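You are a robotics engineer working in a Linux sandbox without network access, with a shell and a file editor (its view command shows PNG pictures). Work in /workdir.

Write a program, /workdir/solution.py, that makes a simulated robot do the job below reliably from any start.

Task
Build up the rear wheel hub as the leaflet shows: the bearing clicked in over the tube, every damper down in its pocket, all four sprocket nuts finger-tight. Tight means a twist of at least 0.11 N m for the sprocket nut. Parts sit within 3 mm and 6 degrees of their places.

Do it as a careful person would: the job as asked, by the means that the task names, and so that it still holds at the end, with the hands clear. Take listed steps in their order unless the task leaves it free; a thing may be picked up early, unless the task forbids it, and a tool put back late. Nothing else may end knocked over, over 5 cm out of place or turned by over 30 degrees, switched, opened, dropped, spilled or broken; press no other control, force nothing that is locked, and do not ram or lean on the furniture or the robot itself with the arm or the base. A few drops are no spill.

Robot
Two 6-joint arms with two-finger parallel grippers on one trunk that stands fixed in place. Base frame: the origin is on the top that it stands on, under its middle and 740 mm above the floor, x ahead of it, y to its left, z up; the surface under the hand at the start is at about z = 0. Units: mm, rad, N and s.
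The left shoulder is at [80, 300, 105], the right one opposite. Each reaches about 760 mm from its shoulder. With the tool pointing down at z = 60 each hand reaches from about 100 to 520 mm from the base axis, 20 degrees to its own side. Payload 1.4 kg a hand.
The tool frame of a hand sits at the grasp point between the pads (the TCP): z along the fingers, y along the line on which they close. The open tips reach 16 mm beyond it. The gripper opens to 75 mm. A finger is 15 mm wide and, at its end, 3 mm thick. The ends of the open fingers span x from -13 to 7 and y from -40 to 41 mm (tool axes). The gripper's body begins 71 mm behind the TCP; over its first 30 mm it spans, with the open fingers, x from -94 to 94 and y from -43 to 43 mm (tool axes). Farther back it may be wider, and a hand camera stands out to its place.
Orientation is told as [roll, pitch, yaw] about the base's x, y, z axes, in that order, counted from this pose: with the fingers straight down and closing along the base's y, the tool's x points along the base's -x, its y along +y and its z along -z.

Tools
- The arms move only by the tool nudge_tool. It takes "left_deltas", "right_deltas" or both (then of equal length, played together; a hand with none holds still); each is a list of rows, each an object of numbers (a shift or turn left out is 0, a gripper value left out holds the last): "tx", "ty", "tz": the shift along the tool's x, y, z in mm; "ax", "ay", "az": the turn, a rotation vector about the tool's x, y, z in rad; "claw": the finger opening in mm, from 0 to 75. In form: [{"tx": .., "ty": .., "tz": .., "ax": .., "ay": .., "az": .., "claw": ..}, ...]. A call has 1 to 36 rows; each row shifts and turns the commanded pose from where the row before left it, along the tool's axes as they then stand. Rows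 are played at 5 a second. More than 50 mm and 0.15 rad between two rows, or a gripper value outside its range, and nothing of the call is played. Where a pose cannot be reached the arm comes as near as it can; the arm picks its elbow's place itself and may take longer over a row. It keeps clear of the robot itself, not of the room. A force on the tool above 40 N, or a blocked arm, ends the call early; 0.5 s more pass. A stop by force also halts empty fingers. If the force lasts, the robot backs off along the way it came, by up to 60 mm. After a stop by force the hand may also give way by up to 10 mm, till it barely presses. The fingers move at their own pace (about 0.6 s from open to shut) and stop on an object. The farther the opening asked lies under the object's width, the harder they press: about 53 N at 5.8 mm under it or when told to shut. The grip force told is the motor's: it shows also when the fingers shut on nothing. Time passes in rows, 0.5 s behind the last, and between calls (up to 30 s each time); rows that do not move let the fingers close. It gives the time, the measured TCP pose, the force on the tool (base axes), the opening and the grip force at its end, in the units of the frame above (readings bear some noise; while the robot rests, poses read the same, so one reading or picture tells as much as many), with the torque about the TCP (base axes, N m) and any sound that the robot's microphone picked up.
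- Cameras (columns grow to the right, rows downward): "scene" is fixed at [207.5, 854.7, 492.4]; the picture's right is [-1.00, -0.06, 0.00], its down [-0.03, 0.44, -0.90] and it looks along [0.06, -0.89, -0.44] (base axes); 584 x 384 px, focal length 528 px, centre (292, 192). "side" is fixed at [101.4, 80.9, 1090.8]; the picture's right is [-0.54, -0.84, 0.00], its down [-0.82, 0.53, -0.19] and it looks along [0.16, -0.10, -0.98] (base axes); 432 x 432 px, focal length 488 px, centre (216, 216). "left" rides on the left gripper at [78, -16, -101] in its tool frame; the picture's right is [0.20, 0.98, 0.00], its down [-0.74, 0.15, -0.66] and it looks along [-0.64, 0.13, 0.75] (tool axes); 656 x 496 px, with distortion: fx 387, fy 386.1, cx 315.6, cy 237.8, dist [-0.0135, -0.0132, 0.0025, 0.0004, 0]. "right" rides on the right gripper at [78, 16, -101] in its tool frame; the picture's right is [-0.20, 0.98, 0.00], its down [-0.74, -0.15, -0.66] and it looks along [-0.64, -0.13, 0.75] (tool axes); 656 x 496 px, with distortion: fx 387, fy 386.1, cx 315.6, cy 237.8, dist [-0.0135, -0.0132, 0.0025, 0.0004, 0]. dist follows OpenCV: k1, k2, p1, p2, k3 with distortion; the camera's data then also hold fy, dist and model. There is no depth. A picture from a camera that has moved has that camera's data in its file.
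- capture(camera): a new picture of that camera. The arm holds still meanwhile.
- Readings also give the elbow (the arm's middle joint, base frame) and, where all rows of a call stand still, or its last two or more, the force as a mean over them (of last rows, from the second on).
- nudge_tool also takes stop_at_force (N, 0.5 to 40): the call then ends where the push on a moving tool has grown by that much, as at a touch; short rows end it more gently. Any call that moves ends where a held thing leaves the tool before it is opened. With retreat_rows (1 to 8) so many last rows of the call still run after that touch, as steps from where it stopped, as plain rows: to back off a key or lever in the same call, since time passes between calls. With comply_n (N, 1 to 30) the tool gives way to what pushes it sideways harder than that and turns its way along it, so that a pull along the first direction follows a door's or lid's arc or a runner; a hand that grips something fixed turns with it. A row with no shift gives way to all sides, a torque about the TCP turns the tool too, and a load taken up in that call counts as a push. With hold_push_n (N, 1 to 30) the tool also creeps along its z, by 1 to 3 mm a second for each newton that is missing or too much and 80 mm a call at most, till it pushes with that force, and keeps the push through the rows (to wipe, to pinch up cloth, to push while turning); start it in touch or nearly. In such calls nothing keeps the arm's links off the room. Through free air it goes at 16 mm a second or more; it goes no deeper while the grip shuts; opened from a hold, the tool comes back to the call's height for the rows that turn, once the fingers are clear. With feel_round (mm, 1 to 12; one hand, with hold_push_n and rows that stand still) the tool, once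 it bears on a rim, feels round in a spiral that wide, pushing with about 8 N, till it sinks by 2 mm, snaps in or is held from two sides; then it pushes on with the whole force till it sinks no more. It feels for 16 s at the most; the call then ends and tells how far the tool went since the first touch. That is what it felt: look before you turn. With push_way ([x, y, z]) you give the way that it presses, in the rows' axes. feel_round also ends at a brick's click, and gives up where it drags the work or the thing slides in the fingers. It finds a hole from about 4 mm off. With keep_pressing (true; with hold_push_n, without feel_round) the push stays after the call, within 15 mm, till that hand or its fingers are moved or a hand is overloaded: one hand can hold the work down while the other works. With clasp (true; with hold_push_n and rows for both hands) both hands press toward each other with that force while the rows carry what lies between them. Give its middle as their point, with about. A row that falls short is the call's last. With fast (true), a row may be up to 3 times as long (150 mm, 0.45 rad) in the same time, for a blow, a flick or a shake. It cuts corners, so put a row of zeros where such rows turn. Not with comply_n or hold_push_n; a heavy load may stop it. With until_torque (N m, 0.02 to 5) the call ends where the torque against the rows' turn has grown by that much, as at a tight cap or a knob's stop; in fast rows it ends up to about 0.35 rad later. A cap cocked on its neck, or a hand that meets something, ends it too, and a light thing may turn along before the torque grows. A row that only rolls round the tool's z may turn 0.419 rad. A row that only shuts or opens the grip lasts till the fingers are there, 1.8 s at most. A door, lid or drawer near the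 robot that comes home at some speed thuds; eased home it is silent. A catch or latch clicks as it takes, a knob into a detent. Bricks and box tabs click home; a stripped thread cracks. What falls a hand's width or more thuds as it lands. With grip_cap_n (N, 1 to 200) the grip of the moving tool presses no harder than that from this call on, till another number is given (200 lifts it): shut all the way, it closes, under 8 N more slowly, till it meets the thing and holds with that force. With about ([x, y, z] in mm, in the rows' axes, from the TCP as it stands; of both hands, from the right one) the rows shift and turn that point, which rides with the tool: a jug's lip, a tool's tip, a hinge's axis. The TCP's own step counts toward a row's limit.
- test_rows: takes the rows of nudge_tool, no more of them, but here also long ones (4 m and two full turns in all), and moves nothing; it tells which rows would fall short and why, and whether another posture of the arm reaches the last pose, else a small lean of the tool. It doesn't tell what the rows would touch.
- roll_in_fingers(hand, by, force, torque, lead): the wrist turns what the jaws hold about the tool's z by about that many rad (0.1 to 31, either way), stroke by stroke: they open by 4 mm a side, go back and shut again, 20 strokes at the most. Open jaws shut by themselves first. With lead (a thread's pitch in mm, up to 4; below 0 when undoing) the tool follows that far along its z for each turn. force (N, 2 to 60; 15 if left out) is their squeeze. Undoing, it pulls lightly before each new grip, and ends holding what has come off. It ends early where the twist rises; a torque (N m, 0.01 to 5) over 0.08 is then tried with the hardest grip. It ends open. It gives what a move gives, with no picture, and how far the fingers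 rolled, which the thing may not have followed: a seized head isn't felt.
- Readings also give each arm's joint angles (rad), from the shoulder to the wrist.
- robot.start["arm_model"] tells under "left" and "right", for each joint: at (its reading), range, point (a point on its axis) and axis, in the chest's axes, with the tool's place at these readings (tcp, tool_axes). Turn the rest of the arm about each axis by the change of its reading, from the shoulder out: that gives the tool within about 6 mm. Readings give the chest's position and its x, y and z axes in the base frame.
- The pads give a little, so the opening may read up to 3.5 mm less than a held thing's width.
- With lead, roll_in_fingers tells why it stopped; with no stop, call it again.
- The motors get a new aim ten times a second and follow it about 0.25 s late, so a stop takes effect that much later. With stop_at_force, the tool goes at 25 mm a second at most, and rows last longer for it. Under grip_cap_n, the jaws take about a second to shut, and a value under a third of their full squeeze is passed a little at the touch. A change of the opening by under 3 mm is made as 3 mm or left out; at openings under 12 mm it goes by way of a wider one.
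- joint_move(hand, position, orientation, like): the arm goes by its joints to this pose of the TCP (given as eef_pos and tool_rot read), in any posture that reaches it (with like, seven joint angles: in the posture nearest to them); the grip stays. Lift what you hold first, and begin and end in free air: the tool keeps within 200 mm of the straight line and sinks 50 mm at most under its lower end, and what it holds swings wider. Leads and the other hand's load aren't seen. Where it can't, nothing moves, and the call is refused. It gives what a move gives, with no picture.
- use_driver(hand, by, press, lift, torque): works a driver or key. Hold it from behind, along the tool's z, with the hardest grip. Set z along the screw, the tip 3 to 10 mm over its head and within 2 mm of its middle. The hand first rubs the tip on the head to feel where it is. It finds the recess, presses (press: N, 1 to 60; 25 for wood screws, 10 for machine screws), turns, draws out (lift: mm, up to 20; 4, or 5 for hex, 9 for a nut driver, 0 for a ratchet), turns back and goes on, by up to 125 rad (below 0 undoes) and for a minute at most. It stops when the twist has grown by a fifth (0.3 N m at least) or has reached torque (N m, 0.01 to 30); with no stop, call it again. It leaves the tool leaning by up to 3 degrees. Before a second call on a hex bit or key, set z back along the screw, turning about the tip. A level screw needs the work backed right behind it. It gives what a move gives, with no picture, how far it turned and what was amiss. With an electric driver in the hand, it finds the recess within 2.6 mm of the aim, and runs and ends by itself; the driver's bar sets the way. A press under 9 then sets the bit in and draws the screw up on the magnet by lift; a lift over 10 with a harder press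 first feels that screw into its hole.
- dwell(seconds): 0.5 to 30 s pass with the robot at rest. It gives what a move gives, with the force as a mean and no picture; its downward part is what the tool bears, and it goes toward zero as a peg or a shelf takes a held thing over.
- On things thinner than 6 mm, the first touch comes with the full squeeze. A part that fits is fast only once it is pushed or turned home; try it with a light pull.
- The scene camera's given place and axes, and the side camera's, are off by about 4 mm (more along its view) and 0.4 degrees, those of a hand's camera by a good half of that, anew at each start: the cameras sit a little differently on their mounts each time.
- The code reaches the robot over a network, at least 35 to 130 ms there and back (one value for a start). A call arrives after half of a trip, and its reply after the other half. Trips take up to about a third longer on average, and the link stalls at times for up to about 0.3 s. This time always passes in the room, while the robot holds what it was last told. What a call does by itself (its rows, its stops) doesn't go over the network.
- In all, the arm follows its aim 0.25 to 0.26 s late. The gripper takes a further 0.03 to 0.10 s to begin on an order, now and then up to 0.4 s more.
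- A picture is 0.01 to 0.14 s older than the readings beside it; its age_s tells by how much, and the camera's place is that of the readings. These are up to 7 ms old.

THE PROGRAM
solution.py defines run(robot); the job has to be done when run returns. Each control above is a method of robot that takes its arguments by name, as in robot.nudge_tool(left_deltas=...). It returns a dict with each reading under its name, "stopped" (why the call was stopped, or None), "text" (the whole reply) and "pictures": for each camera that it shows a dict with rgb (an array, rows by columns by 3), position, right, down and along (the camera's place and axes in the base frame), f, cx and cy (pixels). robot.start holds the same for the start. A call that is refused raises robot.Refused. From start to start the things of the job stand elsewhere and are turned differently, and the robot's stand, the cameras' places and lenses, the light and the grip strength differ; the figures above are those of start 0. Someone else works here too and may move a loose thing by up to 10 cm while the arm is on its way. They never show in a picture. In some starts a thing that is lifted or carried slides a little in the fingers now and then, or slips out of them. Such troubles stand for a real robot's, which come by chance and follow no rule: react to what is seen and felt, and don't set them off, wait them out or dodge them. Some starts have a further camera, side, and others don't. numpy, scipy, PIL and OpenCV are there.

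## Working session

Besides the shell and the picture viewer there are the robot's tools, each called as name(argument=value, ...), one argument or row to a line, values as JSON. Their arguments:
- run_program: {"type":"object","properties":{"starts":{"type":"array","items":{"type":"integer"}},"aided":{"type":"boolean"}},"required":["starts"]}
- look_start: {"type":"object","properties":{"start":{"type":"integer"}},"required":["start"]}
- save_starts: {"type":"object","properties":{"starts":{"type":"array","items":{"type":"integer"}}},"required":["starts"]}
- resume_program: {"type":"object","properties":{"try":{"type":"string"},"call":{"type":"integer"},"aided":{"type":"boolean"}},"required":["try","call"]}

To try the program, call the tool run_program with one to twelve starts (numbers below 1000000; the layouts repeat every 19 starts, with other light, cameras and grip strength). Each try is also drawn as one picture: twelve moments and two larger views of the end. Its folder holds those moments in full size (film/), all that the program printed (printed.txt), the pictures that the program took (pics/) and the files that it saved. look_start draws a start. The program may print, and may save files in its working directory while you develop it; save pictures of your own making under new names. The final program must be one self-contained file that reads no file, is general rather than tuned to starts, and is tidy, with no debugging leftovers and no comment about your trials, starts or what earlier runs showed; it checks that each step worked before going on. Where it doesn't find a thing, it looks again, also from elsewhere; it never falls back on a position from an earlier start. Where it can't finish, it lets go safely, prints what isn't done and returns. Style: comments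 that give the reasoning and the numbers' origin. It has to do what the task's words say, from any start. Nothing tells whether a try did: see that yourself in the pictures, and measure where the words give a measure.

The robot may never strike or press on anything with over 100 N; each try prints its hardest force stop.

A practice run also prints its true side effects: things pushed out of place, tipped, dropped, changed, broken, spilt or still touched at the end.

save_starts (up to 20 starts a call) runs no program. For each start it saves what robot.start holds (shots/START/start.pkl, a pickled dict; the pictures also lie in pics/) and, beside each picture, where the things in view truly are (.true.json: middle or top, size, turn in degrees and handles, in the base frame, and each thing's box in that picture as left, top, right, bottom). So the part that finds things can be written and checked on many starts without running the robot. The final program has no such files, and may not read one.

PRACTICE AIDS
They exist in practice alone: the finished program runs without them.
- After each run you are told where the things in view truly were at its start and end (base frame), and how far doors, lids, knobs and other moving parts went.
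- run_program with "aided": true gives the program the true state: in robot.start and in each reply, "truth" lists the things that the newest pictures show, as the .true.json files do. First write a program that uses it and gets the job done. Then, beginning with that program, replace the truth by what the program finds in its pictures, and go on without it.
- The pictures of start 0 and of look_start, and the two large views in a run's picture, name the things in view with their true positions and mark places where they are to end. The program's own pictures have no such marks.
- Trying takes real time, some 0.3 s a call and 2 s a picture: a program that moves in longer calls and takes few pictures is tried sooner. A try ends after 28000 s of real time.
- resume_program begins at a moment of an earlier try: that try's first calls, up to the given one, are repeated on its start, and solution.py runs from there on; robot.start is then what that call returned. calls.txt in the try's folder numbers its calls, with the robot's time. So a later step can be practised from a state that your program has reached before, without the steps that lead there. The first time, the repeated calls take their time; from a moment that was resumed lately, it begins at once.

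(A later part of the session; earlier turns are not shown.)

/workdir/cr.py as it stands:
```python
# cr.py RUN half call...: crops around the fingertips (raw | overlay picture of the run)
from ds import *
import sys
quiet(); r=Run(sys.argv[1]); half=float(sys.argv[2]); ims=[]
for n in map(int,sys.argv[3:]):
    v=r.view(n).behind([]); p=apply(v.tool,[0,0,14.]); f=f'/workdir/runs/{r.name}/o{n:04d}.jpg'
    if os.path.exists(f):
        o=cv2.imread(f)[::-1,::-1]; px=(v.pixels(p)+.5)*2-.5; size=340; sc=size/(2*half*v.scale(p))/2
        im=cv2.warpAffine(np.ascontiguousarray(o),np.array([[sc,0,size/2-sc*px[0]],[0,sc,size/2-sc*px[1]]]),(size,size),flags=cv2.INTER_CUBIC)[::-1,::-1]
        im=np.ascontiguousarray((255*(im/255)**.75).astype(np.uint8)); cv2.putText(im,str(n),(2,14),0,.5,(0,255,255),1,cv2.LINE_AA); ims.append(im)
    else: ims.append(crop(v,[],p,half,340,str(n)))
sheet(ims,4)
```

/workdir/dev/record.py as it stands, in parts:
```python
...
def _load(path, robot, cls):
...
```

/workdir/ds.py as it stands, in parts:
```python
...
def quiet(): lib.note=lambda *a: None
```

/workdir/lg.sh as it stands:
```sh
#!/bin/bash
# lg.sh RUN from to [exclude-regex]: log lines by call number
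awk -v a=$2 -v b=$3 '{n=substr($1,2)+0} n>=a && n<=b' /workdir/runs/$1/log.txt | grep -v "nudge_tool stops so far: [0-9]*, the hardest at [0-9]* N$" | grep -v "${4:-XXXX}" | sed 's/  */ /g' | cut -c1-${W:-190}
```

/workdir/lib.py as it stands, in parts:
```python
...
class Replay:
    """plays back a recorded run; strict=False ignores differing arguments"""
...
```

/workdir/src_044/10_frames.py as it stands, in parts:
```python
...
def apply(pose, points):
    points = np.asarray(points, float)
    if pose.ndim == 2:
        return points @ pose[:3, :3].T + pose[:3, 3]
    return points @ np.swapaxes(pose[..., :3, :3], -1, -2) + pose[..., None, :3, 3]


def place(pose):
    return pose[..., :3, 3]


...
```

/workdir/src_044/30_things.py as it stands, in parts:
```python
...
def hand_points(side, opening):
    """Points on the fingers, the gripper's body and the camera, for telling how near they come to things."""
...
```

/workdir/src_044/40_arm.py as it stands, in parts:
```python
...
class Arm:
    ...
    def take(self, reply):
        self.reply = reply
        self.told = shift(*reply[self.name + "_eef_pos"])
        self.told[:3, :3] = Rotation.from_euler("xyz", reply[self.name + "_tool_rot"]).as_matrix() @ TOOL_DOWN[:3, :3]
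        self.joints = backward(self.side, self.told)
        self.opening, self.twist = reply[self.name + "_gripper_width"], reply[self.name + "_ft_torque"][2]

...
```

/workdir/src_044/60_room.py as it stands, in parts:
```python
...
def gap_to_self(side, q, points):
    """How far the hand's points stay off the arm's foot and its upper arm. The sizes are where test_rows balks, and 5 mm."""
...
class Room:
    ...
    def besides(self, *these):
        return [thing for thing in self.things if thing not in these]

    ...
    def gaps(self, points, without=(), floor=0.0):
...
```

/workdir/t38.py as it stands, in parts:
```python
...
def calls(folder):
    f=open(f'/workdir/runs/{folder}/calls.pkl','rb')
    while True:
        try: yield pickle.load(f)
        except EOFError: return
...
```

```bash
cd /workdir && W=200 ./lg.sh 044_start215 272 294 "at \[\|test_rows"; echo; W=200 ./lg.sh 044_start217 560 654 "at \[\|test_rows\|base "
```

```text
[273 725s] see nut (97, 0.89, True, array([-0.23, -0.27, 2.43, 2.64, -0.63, 0.16]), 'z', 0.010491224897308561)
[277 729s] took nut 15.5 [ 0. 0. 0.04 0.14 -0.02 -0.76]
[279 732s] held nut 0.54 52 0.64 [ 0.87 -0.49 -0.72 -0.16 1.04 -0.08] 15.5
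[279 732s] onward True 3.25 [-32. -32. 48.] 0
[282 741s] wide 0.4 34 0.57 -> 0.41 41 0.59
[282 741s] held nut 0.4 34 0.57 [ 0.08 1.52 0.59 0.47 0.16 -0.03] 15.5
[282 741s] base wheel 0.73 130 [ 0.04 -0.11 0.14 1.26 0.15 0.91]
[284 744s] wide 0.43 37 0.58 -> 0.58 64 0.71
[284 744s] held nut 0.58 64 0.71 [ 0.93 2.31 9.39 1.21 -0.08 -1.08] 15.5
[284 744s] base wheel 0.7 120 [ 0.08 -0.1 -0.32 -1.28 -0.63 0.78]
[284 744s] trim [ 0.42 1.05 -0.87]
[285 745s] TROUBLE row 1 steps farther than a row can; nothing moved
[287 748s] onward True 3.41 [-32. -32. 48.] 0
[290 752s] held nut 0.56 56 0.67 [ 0.12 -1.35 1.04 -0.25 -0.06 -0.03] 15.5
[290 752s] base wheel 0.72 131 [ 0.03 -0.12 0.03 0.33 0.05 1.12]
[292 756s] held nut 0.57 59 0.68 [ 0.33 -0.71 -0.53 -0.1 -0.02 -0.03] 15.5
[292 756s] base wheel 0.7 127 [ 0.05 -0.11 0.17 0.71 0.39 0.85]
[292 756s] trim [ 0.83 -0.45 -0.77]
[294 762s] held nut 0.61 68 0.73 [ 0.35 0.13 0.37 0.02 -0.06 -0. ] 15.5
[294 762s] base wheel 0.71 128 [ 0.43 -0.27 -0.08 -0.64 0.29 0.05]
[294 762s] stands [-1.26 -0.4 -0.26 1.39 -0.64 -2.66] lag 5.18 [2.2, -0.8, 13.9]

[560 2206s] took collar 20.6 [-0.12 0.14 -0.12 0.36 1.13 0.79]
[562 2211s] wide 0.47 10 0.45 -> 0.46 18 0.48
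[562 2211s] held collar 0.47 10 0.45 [-0.07 -1.01 -0.03 1.43 0.14 0.32] 20.6
[562 2211s] onward True 3.49 [ 0. 0. 47.] 0
[565 2218s] wide 0.35 -2 0.39 -> 0.42 12 0.45
[565 2218s] held collar 0.35 -2 0.39 [-1.99 1.88 -0.93 -1.42 -0.82 -0.17] 20.6
[567 2222s] wide 0.5 36 0.57 -> 0.51 45 0.59
[567 2222s] held collar 0.5 36 0.57 [ 2.2 -2.96 1.07 -0.3 0.29 0.06] 20.6
[567 2222s] trim [-2.08 0.81 -2.25]
[569 2231s] wide 0.46 27 0.56 -> 0.48 44 0.59
[569 2231s] held collar 0.46 27 0.56 [ 0.26 -0.64 0.13 0.23 0.13 0.14] 20.6
[569 2231s] by ray 0.27
[569 2231s] stands [ 0.78 1.61 -0.3 -1.95 2.31 0. ] lag 7.25 [2.4, -6.0, 12.9]
[571 2241s] wide 0.49 31 0.58 -> 0.52 43 0.62
[571 2241s] held collar 0.49 31 0.58 [-0.06 0.08 -0.03 0.03 0.08 0.14] 20.6
[571 2241s] by ray 0.26
[571 2241s] stands [ 1.6 1.2 -0.29 -1.48 4.61 0. ] lag 6.84 [3.4, -3.6, 11.8]
[573 2251s] wide 0.31 1 0.4 -> 0.5 22 0.51
[573 2251s] held collar 0.31 1 0.4 [-0.43 3.02 -0.2 -0.31 -0.33 -0.1 ] 20.6
[573 2251s] stands [ 2.59 1.37 0.27 0.15 -1.79 -7.66] lag 0.32 [0.5, 0.1, 1.2]
[575 2256s] wide 0.22 -21 0.3 -> 0.42 5 0.43
[575 2256s] held collar 0.22 -21 0.3 [ 1.13 3.15 0.48 -0.73 0.28 -0.09] 20.6
[575 2256s] TROUBLE the collar doesn't show in the fingers
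[577 2264s] onward True 3.4 [ 0. 0. 47.] 0
[580 2275s] held collar 0.6 49 0.64 [ 1.19 -3.85 0.53 0.05 -0.07 0.13] 20.6
[582 2278s] wide 0.63 41 0.6 -> 0.64 41 0.6
[582 2278s] held collar 0.63 41 0.6 [ 0.75 -0.37 0.38 -0.19 -0.33 -0.04] 20.6
[582 2278s] trim [ 0.33 0.9 -1.18]
[584 2284s] held collar 0.76 47 0.67 [-0.03 0.57 0.01 0.2 -0. 0.04] 20.6
[584 2284s] by ray -1.0
[584 2284s] stands [-0.71 -0.66 0.73 0.54 0.31 -0.7 ] lag 6.95 [-5.5, 3.6, 11.0]
[586 2298s] held collar 0.64 56 0.67 [ 0.41 -0.69 0.19 -0.33 -0.16 -0.03] 20.6
[586 2298s] by ray 0.15
[586 2298s] stands [-0.87 -0.91 -0.06 5.48 -3.7 0. ] lag 7.61 [-1.9, 3.4, 6.6]
[588 2308s] held collar 0.65 45 0.66 [-0.07 0.45 -0.01 0.19 -0. 0.05] 20.6
[588 2308s] by ray -0.77
[588 2308s] stands [-0.36 -0.64 0.65 0.72 0.23 -0.7 ] lag 6.97 [-5.3, 3.5, 12.2]
[590 2329s] wide 0.61 45 0.62 -> 0.61 45 0.62
[590 2329s] held collar 0.61 45 0.62 [ 0.24 -0.57 0.1 -0.21 -0.13 -0.04] 20.3
[590 2329s] by ray -0.01
[590 2329s] stands [-0.7 -0.51 -0.02 4.22 -3.34 -0.01] lag 7.6 [-3.5, 3.2, 8.0]
[592 2341s] wide 0.61 36 0.61 -> 0.65 48 0.63
[592 2341s] held collar 0.61 36 0.61 [ 0.03 0.41 0.04 0.11 0.04 -0.02] 20.3
[592 2341s] by ray -0.4
[592 2341s] stands [-0.09 -0.85 0.54 1.76 -0.79 -0.4 ] lag 7.06 [-4.9, -0.3, 10.2]
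[594 2360s] held collar 0.68 61 0.69 [ 0.22 -0.25 0.1 -0.12 -0.04 -0. ] 20.3
[594 2360s] by ray 0.03
[594 2360s] stands [-0.18 -1.3 0.27 4.33 -1.61 0. ] lag 7.7 [0.1, 3.3, 7.3]
[596 2370s] wide 0.41 31 0.58 -> 0.42 40 0.59
[596 2370s] held collar 0.41 31 0.58 [-0.08 -0.31 -0.06 -0.49 -0.2 -0.06] 20.3
[596 2370s] stands [ 0.37 0.21 0.47 -2. 1.49 -5.8 ] lag 3.21 [1.1, 1.0, 1.0]
[598 2378s] wide 0.19 -19 0.31 -> 0.42 9 0.46
[598 2378s] held collar 0.42 9 0.46 [-0.16 29.4 0.14 6.77 0.3 0.97] 20.3
[598 2378s] by ray -7.95
[598 2378s] stands [ -7.44 -27.99 1.28 4.83 -1.29 -0.7 ] lag 3.09 [0.7, -0.2, 0.4]
[598 2378s] TROUBLE the collar has tipped in the fingers
[600 2388s] onward True 5.64 [ 0. 0. 47.] 0
[603 2402s] wide 0.17 -13 0.33 -> 0.47 22 0.5
[603 2402s] held collar 0.47 22 0.5 [ -1.24 -27.21 -0.32 -6.75 0.43 2.34] 20.3
[605 2408s] wide 0.45 43 0.6 -> 0.63 66 0.69
[605 2408s] held collar 0.63 66 0.69 [ 3.72 11.84 1.48 4.93 -1.66 0.38] 20.3
[605 2408s] trim [-1.76 -1.15 -0.84]
[606 2410s] TROUBLE row 1 steps farther than a row can; nothing moved
[608 2418s] onward False inf [ 210. -200. 24.] 0
[614 2433s] PLAN collar [ 210. -200. 24.] 0 right lean -8 cost 2.06 True [ 0. 0. 47.]
[617 2437s] see collar (115, 0.86, True, array([ 0.04, -0.14, 0. , 7.36, 0.49, -1.06]), 'z', 10.938978387547518)
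[622 2444s] took collar 20.6 [ 0.05 0.27 -0.09 0.67 -0.23 0.31]
[624 2450s] held collar 0.89 98 0.84 [-0.48 -0.01 0.07 -0.09 -0.3 -0.33] 20.6
[624 2450s] onward True 1.38 [ 0. 0. 47.] 0
[627 2456s] held collar 0.77 83 0.77 [ 0.53 -0.3 -0.07 -0.17 -0.24 0.03] 20.6
[629 2460s] held collar 0.78 82 0.77 [ 0.6 0.21 -0.08 0.02 -0.25 0.04] 20.6
[629 2460s] trim [ 0.44 0.35 -0.06]
[631 2467s] held collar 0.88 58 0.8 [-0.11 -0.15 0.01 -0.1 0.09 0.05] 20.6
[631 2467s] by ray -1.69
[631 2467s] stands [ 1.09 -0.32 0.05 -0.45 -1.31 -0.7 ] lag 5.9 [0.9, 2.2, 14.7]
[633 2483s] held collar 0.79 51 0.72 [-0.17 0.35 0.03 0.22 0.06 0.11] 20.6
[633 2483s] by ray -0.92
[633 2483s] stands [ 0.84 0.45 -0.82 -1.08 -4.64 -0.7 ] lag 5.57 [-1.0, -0.9, 12.8]
[635 2494s] held collar 0.83 53 0.73 [-0.07 0.33 0.01 0.11 0.05 0.08] 20.6
[635 2494s] by ray -0.7
[635 2494s] stands [ 0.61 0.12 -0.21 -0.22 -2.71 -0.7 ] lag 6.45 [2.2, 0.9, 17.6]
[637 2503s] held collar 0.83 54 0.75 [-0.22 0.03 0.03 -0.07 0.06 0.06] 20.6
[637 2503s] stands [-0.22 0.76 -0.1 0.33 -0.05 -7.52] lag 0.99 [0.9, 1.0, 0.9]
[639 2509s] held collar 0.87 57 0.79 [-0.03 0.32 0. 0.12 0.01 0.05] 20.6
[639 2509s] stands [ -0.47 0.91 -0.08 0.27 -0.11 -12.32] lag 0.67 [1.2, 0.8, 0.2]
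[648 2527s] press 4.3 5.2 [-2.4, 1.1, 15.7] False
[649 2530s] press 7.3 7.79 [-3.1, 0.1, 18.6] False
[650 2531s] felt 0.61 right 4
[652 2536s] checkpoint left0
[654 2542s] end
```

```bash
cd /workdir && W=220 ./lg.sh 044_start227 200 375 "at \[\|test_rows\|base \|held\|stands\|press\|trim"
```

```text
[202 654s] felt 0.17 left 0
[204 658s] checkpoint left8
[204 658s] PLAN damper [ 279. -323. 20.] 27 right lean -16 cost 5.27 True [ 0. 38. 80.]
[209 664s] board 0.84 24 [ 2.52 -3.4 -0. ]
[209 666s] other (-72, 0.28) None
[209 666s] see damper (-72, 0.28, False, array([-1.44, -0.53, 2.63, 12.63, 4.11, -0.09]), 'z', -5.001195225862898)
[209 666s] TROUBLE the damper isn't where it was
[213 673s] seek ['damper'] right [ 167. -341. 230.] []
[216 678s] seek ['damper'] right [ 290. -309. 244.] []
[219 685s] seek ['damper'] right [ 368. -353. 231.] []
[222 691s] seek ['damper'] right [ 199. -506. 235.] []
[227 700s] seek ['damper'] left [ 267. -220. 249.] []
[232 711s] seek ['damper'] right [ 130. -156. 229.] []
[235 724s] seek ['damper'] right [ 424. -418. 258.] []
[240 740s] seek ['damper'] left [262. 343. 267.] []
[245 750s] seek ['damper'] right [328. -63. 254.] []
[248 755s] seek ['damper'] right [ 258. -342. 262.] []
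[253 764s] seek ['damper'] left [324. 169. 250.] []
[256 774s] seek ['damper'] left [ 91. 122. 216.] []
[259 782s] seek ['damper'] left [348. 430. 281.] []
[264 792s] seek ['damper'] right [ 376. -342. 227.] [('damper', array([505., 3., 19.]), 36)]
[264 795s] PLAN damper [505. 3. 19.] 36 left lean -54 cost 7.46 False [ 310. -100. 22.]
[269 806s] board 0.9 26 [ 2.53 -0.82 0. ]
[269 810s] other (45, 0.47) (23, 0.52, 43)
[269 810s] see damper (45, 0.47, False, array([ 0.23, -5.22, 0.32, 2.07, -2.38, -5.25]), 'z', 27.843226194589008)
[269 810s] TROUBLE the damper lies otherwise than it seemed
[270 815s] PLAN damper [508. 0. 17.] 31 left lean -48 cost 6.3 False [150. 0. 10.]
[273 819s] board 0.7 25 [3.33 0.83 0. ]
[273 821s] other (36, 0.46) (36, 0.45, 22)
[273 821s] see damper (36, 0.46, False, array([ 1.62, 2.13, -2.22, 0.59, 0.91, 1.67]), 'z', 29.511029334948425)
[273 821s] TROUBLE the damper lies otherwise than it seemed
[274 826s] PLAN damper [508. 0. 17.] 33 left lean -54 cost 8.29 False [ 310. -100. 22.]
[277 831s] board 0.8 26 [ 2.34 -0.67 0. ]
[277 833s] other (88, 0.55) (44, 0.57, 49)
[277 833s] see damper (88, 0.55, False, array([-2.69, -6.13, 2.96, -2.45, -1.49, -5.49]), 'z', 24.021834373657637)
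[277 833s] TROUBLE the damper lies otherwise than it seemed
[278 839s] PLAN damper [507. 0. 16.] 27 left lean -42 cost 6.13 False [150. 0. 10.]
[281 844s] board 0.88 25 [2.21 0.82 0. ]
[281 846s] other (51, 0.49) (35, 0.45, 21)
[281 846s] see damper (51, 0.49, False, array([ 2.23, 5.49, -2.35, 1.87, 0.67, 5.77]), 'z', 29.78967106335278)
[281 846s] TROUBLE the damper lies otherwise than it seemed
[282 851s] PLAN damper [507. -0. 18.] 32 left lean -48 cost 8.59 False [150. 0. 10.]
[285 855s] board 0.19 7 [0. 0. 0.]
[285 858s] other (43, 0.52) (43, 0.52, 45)
[285 858s] see damper (43, 0.52, False, array([-0.13, 12.72, 0.87, 1.79, -0.07, 7.83]), 'z', 37.6220984497707)
[285 858s] TROUBLE the damper lies otherwise than it seemed
[286 863s] PLAN damper [506. 0. 18.] 45 left lean -60 cost 9.16 False [150. -0. 13.]
[289 866s] board 0.21 8 [0. 0. 0.]
[289 869s] other (38, 0.48) (64, 0.53, 28)
[289 869s] see damper (64, 0.53, False, array([107.36, 2.29, 142.32, 73.25, -22.14, -44.42]), 'z', -6.7961748493041165)
[289 869s] TROUBLE the damper lies otherwise than it seemed
[290 874s] PLAN damper [518. -4. 19.] 28 left lean -48 cost 6.33 False [150. -60. 10.]
[293 878s] board 0.16 5 [0. 0. 0.]
[293 880s] other (-36, 0.33) (5, 0.41, 30)
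[293 880s] see damper (-36, 0.33, False, array([ -7.21, 7.1 , -2.3 , 2.98, -11.76, -0.25]), 'z', -7.045852347428522)
[293 880s] TROUBLE the damper isn't where it was
[297 890s] seek ['damper'] left [440. -58. 257.] [('damper', array([505., 2., 18.]), 36)]
[297 892s] PLAN damper [505. 2. 18.] 36 left lean -54 cost 8.93 False [ 310. -100. 22.]
[300 898s] board 0.95 27 [2.89 0.1 0. ]
[300 900s] other (30, 0.45) (27, 0.53, 40)
[300 900s] see damper (30, 0.45, False, array([-1.01, -5.54, 1.18, 1.35, -1.86, -3.81]), 'z', 27.960353156946418)
[300 900s] TROUBLE the damper isn't where it was
[306 910s] seek ['damper'] right [368. -37. 223.] []
[311 923s] seek ['damper'] left [470. 142. 224.] [('damper', array([505., 3., 19.]), 37)]
[311 924s] PLAN damper [505. 3. 19.] 37 left lean -60 cost 10.16 False [150. -60. 13.]
[314 933s] board 0.7 28 [ 3.65 -0.83 0. ]
[314 936s] other (75, 0.59) (78, 0.59, 31)
[314 936s] see damper (75, 0.59, False, array([-1.05, -5.4 , 0.38, 0.88, -2.73, -5.97]), 'z', 27.26008516465131)
[314 936s] TROUBLE the damper lies otherwise than it seemed
[315 941s] PLAN damper [507. 0. 16.] 31 left lean -48 cost 9.4 False [150. 0. 10.]
[318 946s] board 0.89 26 [3.31 0.76 0. ]
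[318 950s] other (54, 0.5) (50, 0.49, 33)
[318 950s] see damper (54, 0.5, False, array([ 2.32, 1.73, -0.99, 1.34, -0.26, 2.25]), 'z', 29.508171095423908)
[318 950s] TROUBLE the damper lies otherwise than it seemed
[319 956s] PLAN damper [508. 0. 17.] 33 left lean -54 cost 9.99 False [ 310. -100. 22.]
[322 961s] board 0.75 25 [ 2.13 -0.73 0. ]
[322 964s] other (92, 0.63) (80, 0.57, 31)
[322 964s] see damper (92, 0.63, False, array([-2.05, -0.42, 1.32, -0.71, -0.26, -0.77]), 'z', 28.741536007807593)
[329 972s] took damper 28.2 [ 0.11 0.08 0.06 0.15 -0.4 -0.15]
[331 978s] onward False inf [150. -60. 13.] 9
[337 989s] PLAN damper [150. -60. 10.] 0 left lean 0 cost 2.58 True [ 0. 38. 80.]
[340 999s] other (-144, 0.18) None
[340 999s] see damper (-144, 0.18, True, array([ 0.01, 0.15, -6.41, 4.6 , 2.52, -0.19]), 'z', -0.18549415899272179)
[340 999s] TROUBLE the damper isn't where it was
[344 1010s] seek ['damper'] left [115. -37. 265.] [('damper', array([159., -9., 12.]), 0)]
[344 1010s] PLAN damper [159. -9. 12.] 0 left lean -8 cost 2.62 True [ 0. 38. 80.]
[347 1016s] see damper (189, 0.7, True, array([-0.14, 0.34, -0.61, -0.42, 0.27, 0.56]), 'z', 2.147783470156228)
[351 1020s] took damper 28.8 [-0.06 0.05 0.13 -1.06 -0.86 -0.93]
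[353 1023s] wide 0.63 125 0.62 -> 0.63 147 0.65
[353 1023s] onward True 1.75 [ 0. 38. 80.] 0
[356 1032s] wide 0.65 124 0.62 -> 0.66 130 0.63
[360 1039s] wide 0.57 82 0.57 -> 0.59 85 0.57
[372 1061s] felt 0.43 left 0
[374 1065s] checkpoint left7
[374 1065s] PLAN carrier [293. 217. 33.] 0 left lean -8 cost 1.95 True [ 0. 0. 89.]
```

```bash
cd /workdir && W=1200 ./lg.sh 044_start227 30 36 "test_rows" | cut -c1-900 | tail -32; grep -a PLAN runs/044_start227/log.txt | head -8 | cut -c1-150; python3 cr.py 044_start227 60 269 273 277 281 285 289 293 300 314 318 322 331
```

```text
[32 58s] fingers 0.79
[32 155s] first sightings [('hub', 'r', 0.86), ('hub', 'r', 0.85), ('sprocket', 'l', 0.93), ('carrier', 'l', 0.76), ('sprocket', 'l', 0.92), ('hub', 'l', 0.87), ('carrier', 'l', 0.85), ('sprocket', 'l', 0.89), ('hub', 'l', 0.86), ('carrier', 'l', 0.88), ('sprocket', 'l', 0.9), ('carrier', 'l', 0.9), ('sprocket', 'l', 0.9)]
[32 168s] sightings 30 misfit 0.9 1.7
[32 173s] sightings 30 misfit 1.3 2.5
[32 178s] sightings 30 misfit 1.5 3.1
[32 243s] at [ 284. -326. 12.] 3 15 damper 27 [ 279. -323. 20.] 71 0.66 True
[32 252s] at [ 372. -146. 12.] 3 5 damper 0 [ 384. -158. 23.] 109 0.79 True
[32 259s] at [ 242. -148. 12.] 3 5 nut 0 [ 241. -150. 19.] 24 0.72 True
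[32 263s] at [158. -40. 12.] 2 5 bearing 0 [153. -30. 6.] 73 0.72 True
[32 274s] at [ 194. -242. 12.] 3 5 collar 90 [ 196. -234. 10.] 44 0.77 True
[32 279s] at [ 470. -210. 12.] 3 5 damper 0 [ 485. -207. 23.] 88 0.73 True
[32 305s] at [510. 8. 12.] 3 15 damper 53 [510. 1. 19.] 40 0.6 True
[32 311s] at [182. 90. 12.] 2 10 tube 0 [191. 86. 22.] 32 0.64 True
[32 315s] at [184. 72. 12.] 2 10 tube 0 [191. 86. 22.] 32 0.64 True
[32 317s] at [394. -88. 12.] 3 5 nut 0 [392. -87. 18.] 19 0.74 True
[32 324s] at [ 476. -100. 12.] 3 15 nut 0 [471. -99. 19.] 15 0.65 True
[32 327s] at [ 394. -318. 12.] 1 5 nut 101 [ 396. -319. 8.] 8 0.56 True
[32 329s] at [ 452. -338. 12.] 3 5 nut 0 [ 452. -338. 6.] 20 0.72 True
[32 341s] at [ 328. -318. 12.] 3 15 damper 27 [ 279. -323. 20.] 70 0.66 True
[32 345s] at [ 478. -320. 12.] 1 3 nut 100 [ 481. -319. 8.] 2 0.44 False
[32 345s] at [ 374. -318. 12.] 1 5 tube 89 [ 378. -302. 21.] 1 0.41 False
[32 350s] at [ 450. -320. 12.] 1 5 nut 99 [ 457. -321. 8.] 8 0.56 True
[32 351s] at [394. 254. 12.] 3 1 tube 0 [384. 266. 34.] -3 0.36 False
[32 359s] at [430. 334. 12.] 1 1 nut 100 [435. 336. 20.] 2 0.48 False
[32 363s] [('stand', array([ 29., 0., 350.]), 0), ('hub', array([327., 56., 49.]), 0), ('carrier', array([293., 217., 33.]), 0), ('sprocket', array([406., 328., 29.]), 0), ('board', array([362., 56., 6.]), 0), ('mat', array([327., 56., 13.]), 0), ('bars', array([406., 328., 18.]), 0), ('surroundings', array([362., 56., 400.]), 0), ('leaflet', array([636., 58., 132.]), 0), ('damper', array([ 384., -158., 23.]), 0), ('nut', array([ 241., -150., 19.]), 0), ('bearing', array([153., -30., 6.]), 0), ('collar', array([ 196., -234., 10.]), 90), ('damper', array([ 485., -207., 23.]), 0), ('nut', array([392., -87., 18.]), 0), ('nut', array([ 452., -338., 6.]),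 0), ('damper', array([ 279., -323., 20.]), 27), ('damper', array([ 279., -323., 20.]), 27), ('tube', array([191., 86., 22.]), 0), ('nut', array([471., -99., 19.]), 0)]
[32 363s] checkpoint survey
[32 364s] PLAN tube [191. 86. 22.] 0 left lean -8 cost 1.9 True [ 0. 0. 78.]
[35 380s] board 0.98 34 [-1.2 -0.07 -0. ]
[35 381s] other (72, 0.65) (71, 0.64, 0)
[35 381s] see tube (72, 0.65, True, array([ 0.16, 0.44, 0. , 0.07, -1.93, -0.45]), 'z', -0.565549311744878)
[32 364s] PLAN tube [191.  86.  22.] 0 left lean -8 cost 1.9 True [ 0.  0. 78.]
[68 438s] PLAN bearing [153. -30.   6.] 0 left lean -8 cost 2.76 True [ 0.  0. 72.]
[102 503s] PLAN damper [ 384. -158.   23.] 0 right lean 8 cost 2.88 True [ -0. -38.  80.]
[134 557s] PLAN damper [ 485. -207.   23.] 0 right lean -16 cost 3.38 True [38.  0. 80.]
[169 607s] PLAN damper [ 279. -323.   20.] 27 right lean -8 cost 4.95 True [-38.   0.  80.]
[204 658s] PLAN damper [ 279. -323.   20.] 27 right lean -16 cost 5.27 True [ 0. 38. 80.]
[264 795s] PLAN damper [505.   3.  19.] 36 left lean -54 cost 7.46 False [ 310. -100.   22.]
[270 815s] PLAN damper [508.   0.  17.] 31 left lean -48 cost 6.3 False [150.   0.  10.]
```

View /workdir/v/a.png

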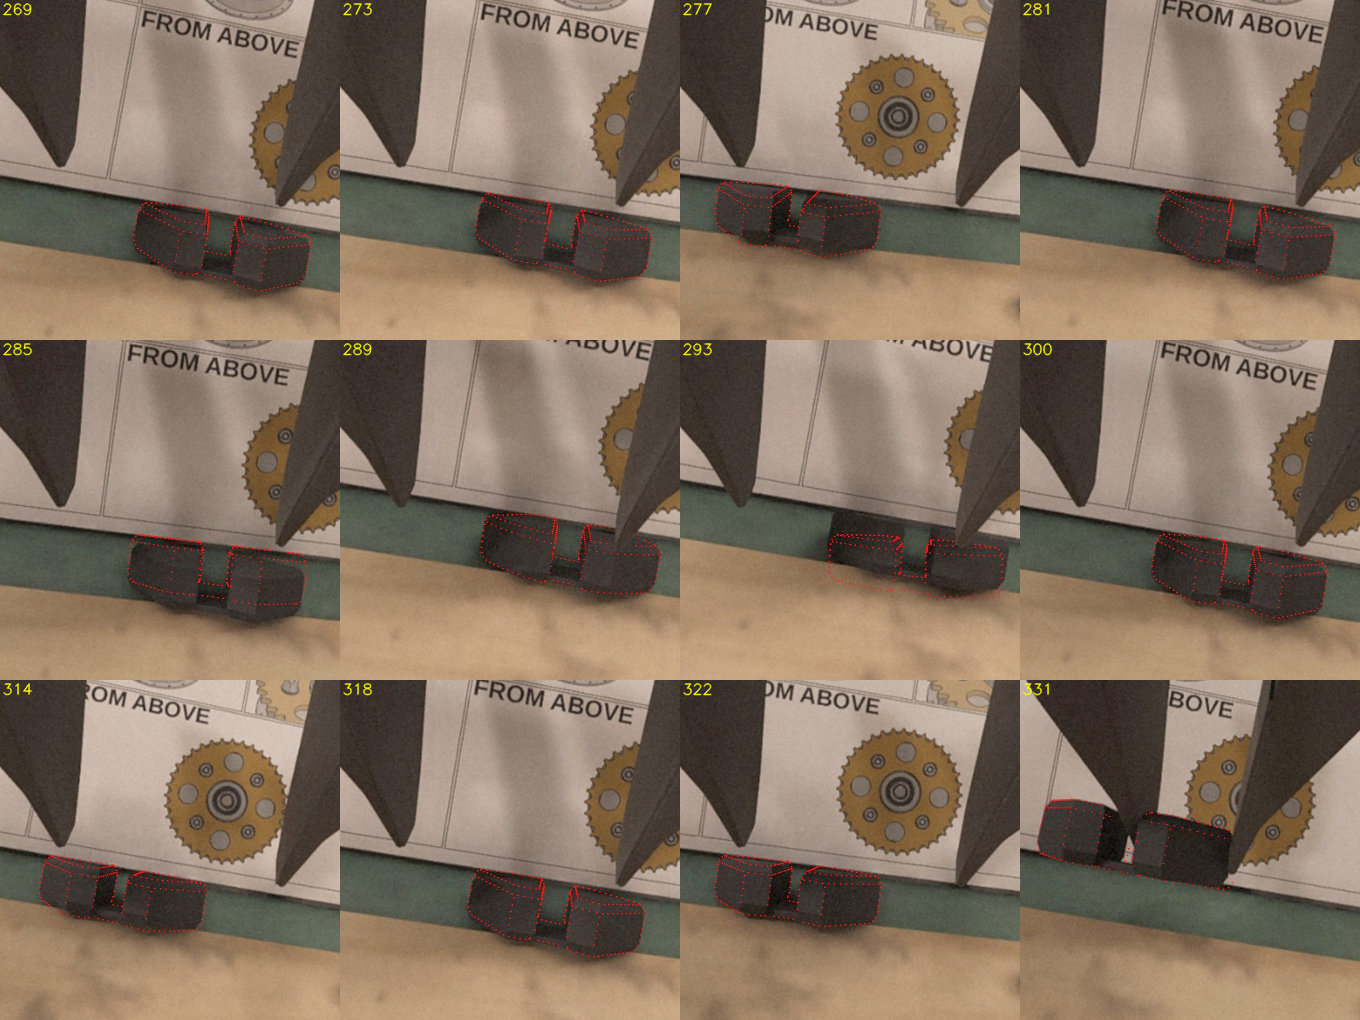

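```bash
cd /workdir && python3 cr.py 044_start217 30 562 565 567 569 573 575 584 586 596 598 603 605
```

```text
(no output)
```

View /workdir/v/a.png

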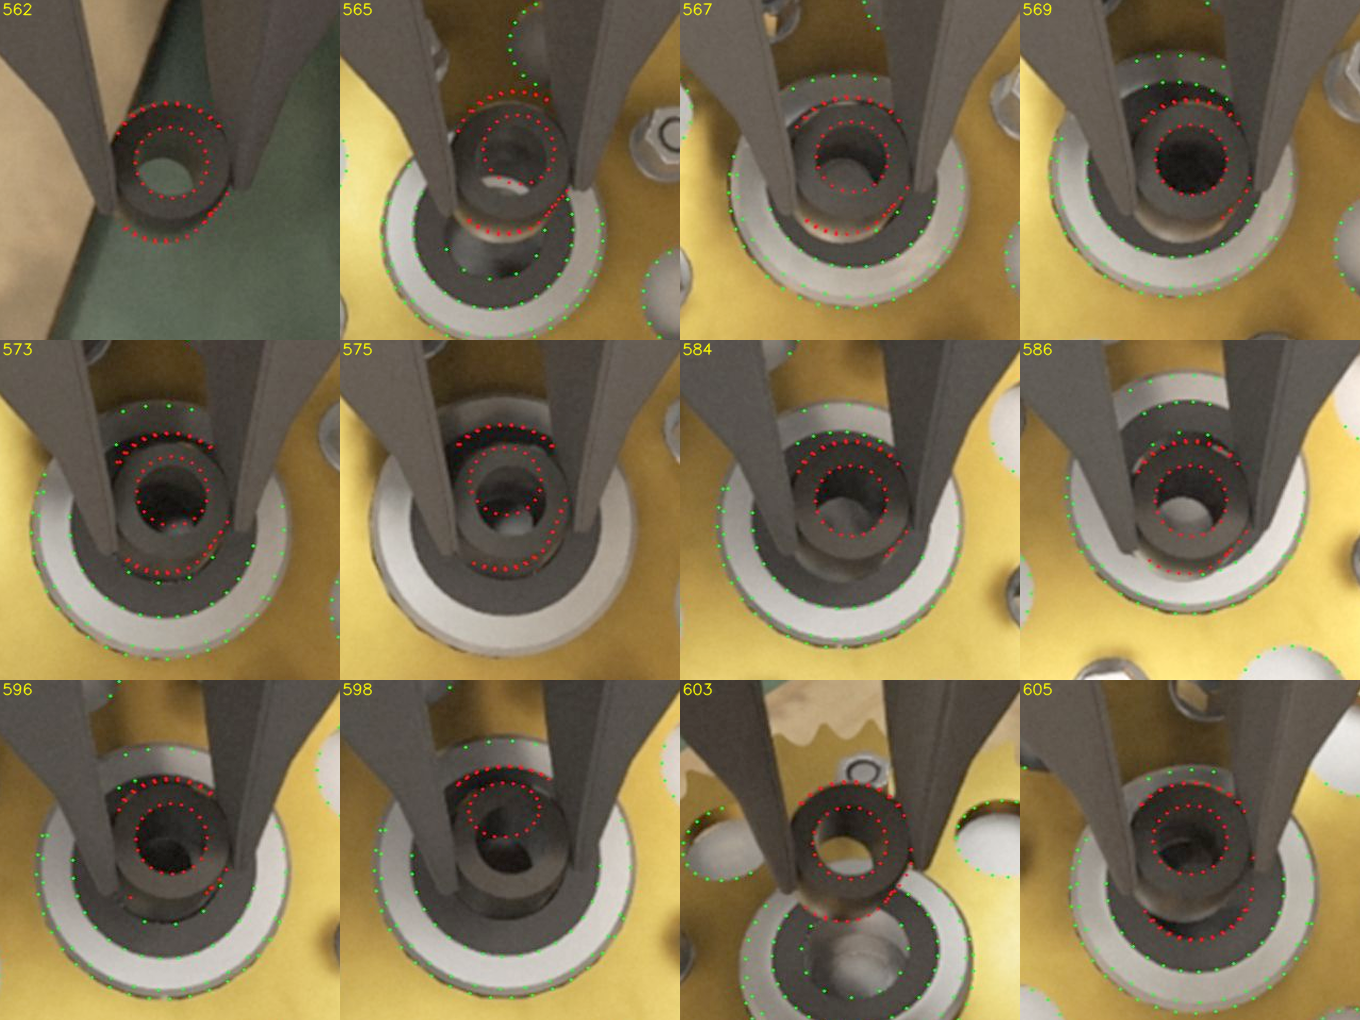

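```bash
cd /workdir && for d in runs/039_start* runs/04[24]_start*; do echo -n "$(basename $d) $(grep -a 'PLAN collar' $d/log.txt | tail -1 | sed 's/.*lean/lean/; s/cost.*//') : "; grep -a "held collar" $d/log.txt | awk '{printf "%s ", $7}'; echo; done; W=200 ./lg.sh 044_start219 552 600 "at \[\|test_rows"
```

```text
039_start119  : 
039_start120 lean 8  : 0.61 0.62 0.7 0.71 0.69 0.65 0.64 0.63 
039_start121 lean 8  : 0.55 0.56 0.69 0.77 0.69 
039_start124 lean 8  : 0.61 0.59 0.56 0.65 0.5 0.66 0.65 0.67 0.78 0.76 0.72 
039_start125 lean -16  : 0.83 0.85 0.77 0.81 0.81 0.8 
039_start126 lean -16  : 0.79 0.84 0.77 0.72 0.76 0.79 
039_start128  : 
039_start129 lean 16  : 0.63 0.61 0.65 0.67 0.63 0.65 0.66 0.65 0.53 
039_start130 lean -8  : 0.78 0.72 0.72 0.79 0.81 0.8 0.8 0.81 
039_start132 lean -8  : 0.85 0.86 0.73 0.64 0.74 0.69 0.74 
042_start190 lean 8  : 0.56 0.57 0.57 0.57 0.61 0.56 0.58 0.53 0.51 0.57 
042_start192 lean -16  : 0.89 0.91 0.84 0.91 0.91 
042_start193 lean -16  : 0.92 0.88 0.71 0.91 0.92 
042_start195 lean -8  : 0.86 0.82 0.67 0.58 0.65 0.7 
042_start197 lean 8  : 0.52 0.56 0.65 0.63 0.6 0.64 
042_start198  : 
042_start199 lean -16  : 0.87 0.88 0.84 0.75 0.83 0.88 
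042_start203 lean -16  : 0.87 0.82 0.7 0.83 0.8 0.84 
042_start204  : 
042_start207 lean -8  : 0.53 0.6 0.56 0.62 0.6 0.6 0.6 0.63 0.55 0.58 0.59 0.58 0.57 0.58 0.59 0.86 0.71 0.67 0.74 0.82 
044_start213 lean -8  : 0.8 0.67 0.72 0.78 0.73 0.8 0.81 
044_start214 lean 16  : 0.49 0.49 0.56 0.7 0.68 0.74 0.73 0.76 0.59 
044_start215 lean -8  : 0.48 0.78 0.83 0.77 0.83 0.84 0.81 
044_start217 lean -8  : 0.45 0.39 0.57 0.56 0.58 0.4 0.3 0.64 0.6 0.67 0.67 0.66 0.62 0.61 0.69 0.58 0.46 0.5 0.69 0.84 0.77 0.77 0.8 0.72 0.73 0.75 0.79 
044_start219 lean -16  : 0.79 0.73 0.72 0.85 0.84 
044_start220 lean -16  : 0.79 0.83 0.73 0.77 0.79 0.82 
044_start221  : 
044_start223 lean 8  : 0.67 0.65 0.66 0.71 0.65 
044_start225 lean -8  : 0.78 0.78 0.71 0.85 0.86 
044_start227 lean -8  : 0.81 0.74 0.64 0.51 0.52 0.65 0.66 
[554 1959s] PLAN nut [150. 60. 8.] 90 right lean 42 cost 7.98 False [250. -60. 18.]
[559 1973s] see nut (54, 0.71, True, array([ 0.54, 2.67, 0.22, 0.78, 5.34, -1. ]), 'z', 7.50310274271216)
[562 1977s] > nudge_tool stopped in row 5 (right hand): the force on the tool passed its limit at 40 N (the readings are from after the stop); the commanded pose is now the measured one
[562 1977s] TROUBLE stopped in row 5 (right hand): the force on the tool passed its limit at 40 N (the readings are from after the stop); the commanded pose is now the measured one
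[563 1984s] PLAN nut [151. 65. 8.] 89 right lean 60 cost 11.97 False [250. 0. 21.]
[566 1993s] see nut (62, 0.7, True, array([-0.17, -2.24, 0.37, -1.81, -5.61, 1.19]), 'z', 8.694021478102412)
[573 2001s] took nut 12.1 [ 1.19 -0.96 -0.23 3.14 4.97 0.57]
[575 2007s] wide 0.27 1 0.41 -> 0.53 46 0.71
[575 2007s] held nut 0.53 46 0.71 [-0.17 -0.35 0.84 -2.79 -0.07 -2.99] 12.1
[575 2008s] onward False inf [250. 0. 21.] 20
[581 2034s] PLAN nut [250. 0. 18.] 0 left lean 0 cost 2.73 True [ 32. -32. 48.]
[586 2043s] board 0.97 26 [-0.94 -0.11 -0. ]
[586 2043s] see nut (60, 0.71, True, array([ 0.2 , 0.09, -30.66, 0.74, -1.41, 0.03]), 'z', 12.034957989081823)
[589 2047s] board 0.91 14 [ 0.8 0.18 -0. ]
[589 2047s] see nut (80, 0.81, True, array([-0.15, 0.07, 0.22, 0.19, -1.1 , -0.29]), 'z', 11.74679080467129)
[592 2054s] took nut 13.9 [ 0.17 0.05 -0.07 0.16 0.53 0.19]
[594 2059s] held nut 0.67 59 0.74 [ 0.19 -1.4 0.7 -1.56 0.15 -0.08] 13.9
[594 2059s] onward True 1.65 [ 32. -32. 48.] 0
[597 2069s] held nut 0.67 65 0.78 [ 0.24 1.51 0.7 0.28 0.18 -0.03] 13.9
[597 2069s] base wheel 0.79 90 [-0.01 -0.02 0.19 0.02 0.56 0.32]
[599 2073s] held nut 0.72 67 0.8 [ 0.19 0.66 -0.21 0.12 -0.01 -0.01] 13.9
[599 2073s] base wheel 0.81 79 [-0.01 -0.02 -0.15 -0.82 -0.76 0.56]
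[599 2073s] trim [-0.44 0.04 0.31]
```

```bash
cd /workdir && grep -a checkpoint runs/044_start219/log.txt | tail -4; cat > t57.py <<'EOF'
from t31 import *
quiet(); np.set_printoptions(precision=1,suppress=True)
name,c,cam=sys.argv[1:4]; R=Replay(name); job=lib._load(f'runs/{name}/{c}.ck',R,Job); arm=[a for a in job.arms if a.name==cam][0]; room=job.room
for n in range(int(sys.argv[4]),int(sys.argv[5])+1):
    k,kw,r=R.calls[n]
    if k!='nudge_tool': continue
    arm.take(r); T=arm.tool; P=hand_points(arm.side,arm.opening); W=apply(T,P)
    out=[]
    for t in room.things:
        g=room.gaps(W,room.besides(t),-500); out.append((g.min(),t.kind.name,P[g.argmin()]))
    out.append((W[:,2].min(),'table',P[W[:,2].argmin()]))
    print(n,len(kw[cam+'_deltas']),place(T),'z',T[:3,2],'q',arm.joints.round(2).tolist(),'F',r[cam+'_contact_force'],'T',r[cam+'_ft_torque'],round(arm.opening),'self %.0f'%gap_to_self(arm.side,arm.joints,P))
    print('    ',[(round(a),b,c) for a,b,c in sorted(out,key=lambda o:o[0])[:4]])
print(R.calls[int(sys.argv[5])][2]['text'][:600])
EOF
python3 t57.py 044_start219 left2 right 557 562; python3 t57.py 044_start221 left4 right 416 420; python3 cr.py 044_start219 70 559 566 575
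```

```text
[447 1464s] checkpoint left3
[535 1902s] checkpoint left2
[652 2436s] checkpoint left1
[686 2510s] checkpoint left0
558 17 [141.1  17.5  45.4] z [ 0.2  0.7 -0.7] q [1.27, -0.2, 2.54, -0.02, 0.05, 0.02] F [-0.6, -0.8, 1.9] T [-0.06, 0.0, -0.04] 26 self 60
     [(29, 'stand', array([  5.,  43., -66.])), (29, 'table', array([ 7. , 15.7, 16. ])), (51, 'board', array([-18. , -17.9,   1. ])), (65, 'mat', array([-23. , -19.6,  -6. ]))]
560 4 [145.8  37.9  30. ] z [ 0.2  0.7 -0.7] q [1.25, -0.07, 2.5, -0.11, 0.09, -0.01] F [-0.8, -2.7, 0.5] T [-0.02, -0.01, 0.0] 26 self 80
     [(13, 'table', array([  7. , -15.7,  16. ])), (31, 'stand', array([   5.,   43., -101.])), (43, 'board', array([  7. , -35.3, -47. ])), (55, 'mat', array([-21. , -30.6, -36. ]))]
561 1 [145.1  39.   30.7] z [ 0.2  0.7 -0.7] q [1.26, -0.07, 2.5, -0.11, 0.09, -0.01] F [-1.1, -1.8, -1.0] T [0.0, -0.02, 0.0] 26 self 81
     [(14, 'table', array([  7. , -15.7,  16. ])), (30, 'stand', array([   5.,   43., -101.])), (44, 'board', array([  7. , -35.3, -47. ])), (55, 'mat', array([-21. , -30.6, -36. ]))]
562 5 [147.7  51.3  21.9] z [ 0.2  0.7 -0.7] q [1.26, 0.0, 2.48, -0.17, 0.08, -0.01] F [-0.2, -2.2, 0.6] T [-0.03, 0.0, 0.03] 26 self 94
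     [(5, 'table', array([  7. , -15.7,  16. ])), (31, 'stand', array([   5.,   43., -101.])), (40, 'board', array([ -7. , -30.6, -36. ])), (51, 'mat', array([-36.6, -25.9, -25. ]))]
time_s: 857.3
left_eef_pos: [209.7, 356.1, 203.0]
left_tool_rot: [0.0, -0.391, 0.351]
left_contact_force: [-1.5, 0.0, 0.2]
left_ft_torque: [-0.01, -0.02, -0.01]
left_gripper_width: 25.3
left_gripper_force: 0.1
left_joint angles: [-0.36, -0.548, 0.0, 1.901, 1.398, 1.567, -0.009]
left_elbow: [-50.1, 259.0, 330.0]
right_eef_pos: [156.6, 52.1, 17.3]
right_tool_rot: [0.098, -0.826, 1.245]
right_contact_force: [-0.2, -2.2, 0.6]
right_ft_torque: [-0.03, 0.0, 0.03]
right_gripper_width: 26.0
right_gripper_force: 0.1
right_joint angles: [1.262, 0.003, 0.0, 2.48, -0.169, 1.485, 0.012]
right_elbow: [65.8,
416 12 [281.9  34.5 122. ] z [-0.2  0.2 -1. ] q [0.93, 0.52, 1.17, 1.49, 0.29, 1.53] F [-0.7, -1.7, 0.1] T [-0.02, -0.02, -0.01] 12 self 172
     [(1, 'wheel', array([ 1.7, -6.2, 12. ])), (20, 'hub', array([ 7. ,  8.9, 16. ])), (22, 'bearing', array([ 7. , -8.9, 16. ])), (22, 'damper', array([ 7. ,  8.9, 16. ]))]
417 9 [278.7  39.7 121.5] z [ 0.3 -0.1 -1. ] q [0.97, 0.51, 1.18, 1.48, -0.28, -1.48] F [-0.7, -1.8, -0.1] T [-0.03, -0.04, 0.0] 12 self 172
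     [(2, 'wheel', array([-1.7, -6.2, 16. ])), (19, 'hub', array([ 7. , -8.9, 16. ])), (21, 'bearing', array([ 7. ,  8.9, 16. ])), (21, 'damper', array([ 7. , -8.9, 16. ]))]
419 12 [282.4  34.3 119.7] z [-0.2  0.2 -1. ] q [0.93, 0.52, 1.18, 1.48, 0.3, 1.53] F [-2.4, -3.1, 0.0] T [0.04, -0.09, -0.01] 15 self 173
     [(2, 'wheel', array([ 1.7, -7.5, 12. ])), (18, 'hub', array([ 7. ,  7.5, 16. ])), (19, 'bearing', array([  7. , -10.2,  16. ])), (20, 'damper', array([  7. , -10.2,  16. ]))]
420 9 [282.   34.3 120.6] z [-0.2  0.2 -1. ] q [0.93, 0.52, 1.18, 1.48, 0.3, 1.53] F [-0.2, -0.7, 0.3] T [-0.09, -0.02, 0.0] 12 self 173
     [(1, 'wheel', array([ 1.7, -6.2, 12. ])), (19, 'hub', array([ 7. , -6.2, 16. ])), (20, 'bearing', array([ 7. , -8.9, 16. ])), (21, 'damper', array([ 7. , -8.9, 16. ]))]
time_s: 595.4
left_eef_pos: [209.4, 354.4, 205.4]
left_tool_rot: [0.005, -0.395, 0.347]
left_contact_force: [0.1, 0.4, -0.1]
left_ft_torque: [0.01, -0.02, -0.02]
left_gripper_width: 74.6
left_gripper_force: 0.1
left_joint angles: [-0.342, -0.55, 0.0, 1.892, 1.405, 1.578, 0.005]
left_elbow: [-51.1, 260.0, 330.0]
right_eef_pos: [287.8, 18.0, 117.7]
right_tool_rot: [0.049, -0.297, 2.452]
right_contact_force: [-0.2, -0.7, 0.3]
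right_ft_torque: [-0.09, -0.02, 0.0]
right_gripper_width: 12.5
right_gripper_force: 18.6
right_joint angles: [0.932, 0.518, 0.0, 1.178, 1.48, 1.272, -1.532]
right_elbow: [15
```

View /workdir/v/a.png

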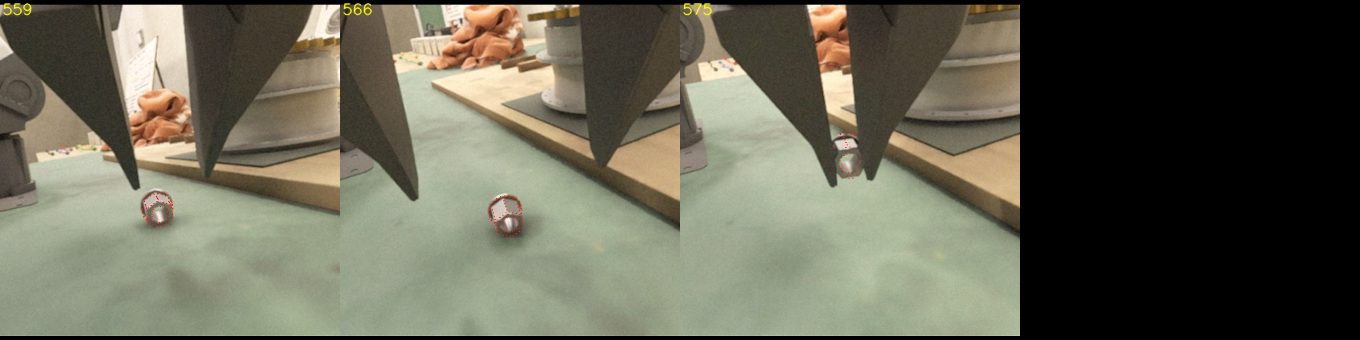

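```bash
cd /workdir && W=200 ./lg.sh 044_start219 66 125 "at \[\|test_rows\|base "; grep -a "seated\|stands" runs/044_start219/log.txt | head -12 | cut -c1-20
```

```text
[66 374s] checkpoint left12
[66 375s] PLAN bearing [197. -44. 12.] 20 left lean 0 cost 2.6 True [ 0. 0. 72.]
[69 378s] board 0.77 20 [-4.09 -0.37 -0. ]
[69 379s] see bearing (249, 0.81, False, array([ 0.98, -0.46, 0.24, -0.43, 1.26, 0.01]), 'z', 6.485433374194745)
[73 384s] took bearing 35.9 [0.06 0.11 0.03 0.54 0.22 0.46]
[75 387s] held bearing 0.57 228 0.69 [ 0.23 -1.74 -0. -0.51 0.36 -0.81] 35.9
[75 387s] onward True 1.61 [ 0. 0. 72.] 0
[78 393s] held bearing 0.56 223 0.68 [ 0.15 -0.11 0. 0.17 0.02 -0.22] 35.9
[80 396s] held bearing 0.58 264 0.74 [-0.05 0.45 0. 0.13 -0.16 -0.03] 35.9
[80 396s] trim [ 0.27 -0.41 0.46]
[82 400s] held bearing 0.59 203 0.71 [ 0.05 2.35 0.02 -0.07 0.11 0.05] 35.9
[82 400s] stands [ 2.81 -0.65 -0.38 0.26 0.3 -3.45] lag 3.53 [-0.1, -3.0, 10.9]
[86 409s] cocked? 0.31 48 0.48 -> 0.7 190 0.76
[86 409s] seated bearing 0.7 190 0.76 high 5.39 tilt 17.89 [-0.27 2.23]
[86 409s] TROUBLE the bearing is stuck short of its place
[87 410s] PLAN bearing [312. 159. 83.] 17 left lean -16 cost 4.57 True [ 0. 0. 72.]
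[90 413s] see bearing (157, 0.75, False, array([-1.27, -0.94, -0.28, -0.18, -0.57, -2.79]), 'z', 74.23172413087904)
[94 418s] took bearing 45.5 [-0.14 0.06 0.09 0.03 0.18 0.03]
[94 418s] TROUBLE the fingers didn't close on the bearing as they should
[96 420s] PLAN bearing [311. 158. 80.] 16 left lean -8 cost 4.15 True [ 0. 0. 72.]
[99 423s] see bearing (189, 0.78, False, array([ 1.89, 1.42, -2.06, -0.39, 0.72, 1.11]), 'z', 75.34311198319263)
[103 430s] took bearing 35.4 [-0.03 0.03 -0.57 0.23 0.1 2.04]
[105 434s] held bearing 0.57 177 0.64 [-2.41 2.08 0.34 0.92 0.22 0.5 ] 35.4
[105 434s] onward True 2.17 [ 0. 0. 72.] 0
[108 439s] held bearing 0.63 172 0.64 [-0.73 0.63 0.1 0.1 0.33 0.18] 35.4
[110 442s] held bearing 0.73 218 0.7 [-0.95 0.09 0.18 -0.1 0.21 0.18] 35.4
[110 442s] trim [ 0.52 -0.98 -0.32]
[112 448s] held bearing 0.73 181 0.71 [-0.35 0.26 0.05 0.06 0.06 0.04] 35.4
[112 448s] stands [ 0.72 0.33 0.36 -0.45 0.14 -3.77] lag 3.27 [1.8, -1.5, 12.2]
[116 456s] seated bearing 0.67 215 0.8 high 1.55 tilt 0.98 [ 0.01 -0.21]
[122 464s] > nudge_tool heard: snap
[122 464s] press 10.45 8.8 [1.0, -0.3, 24.1] True
[123 465s] felt 0.5 left 0
[48 348s]    stands 
[50 354s]    stands 
[82 400s]    stands 
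[86 409s]   seated b
[112 448s]    stands
[116 456s]   seated 
[126 470s]   seated 
[142 499s]    stands
[174 552s]    stands
[211 613s]    stands
[257 699s]    stands
[286 747s]    stands
```

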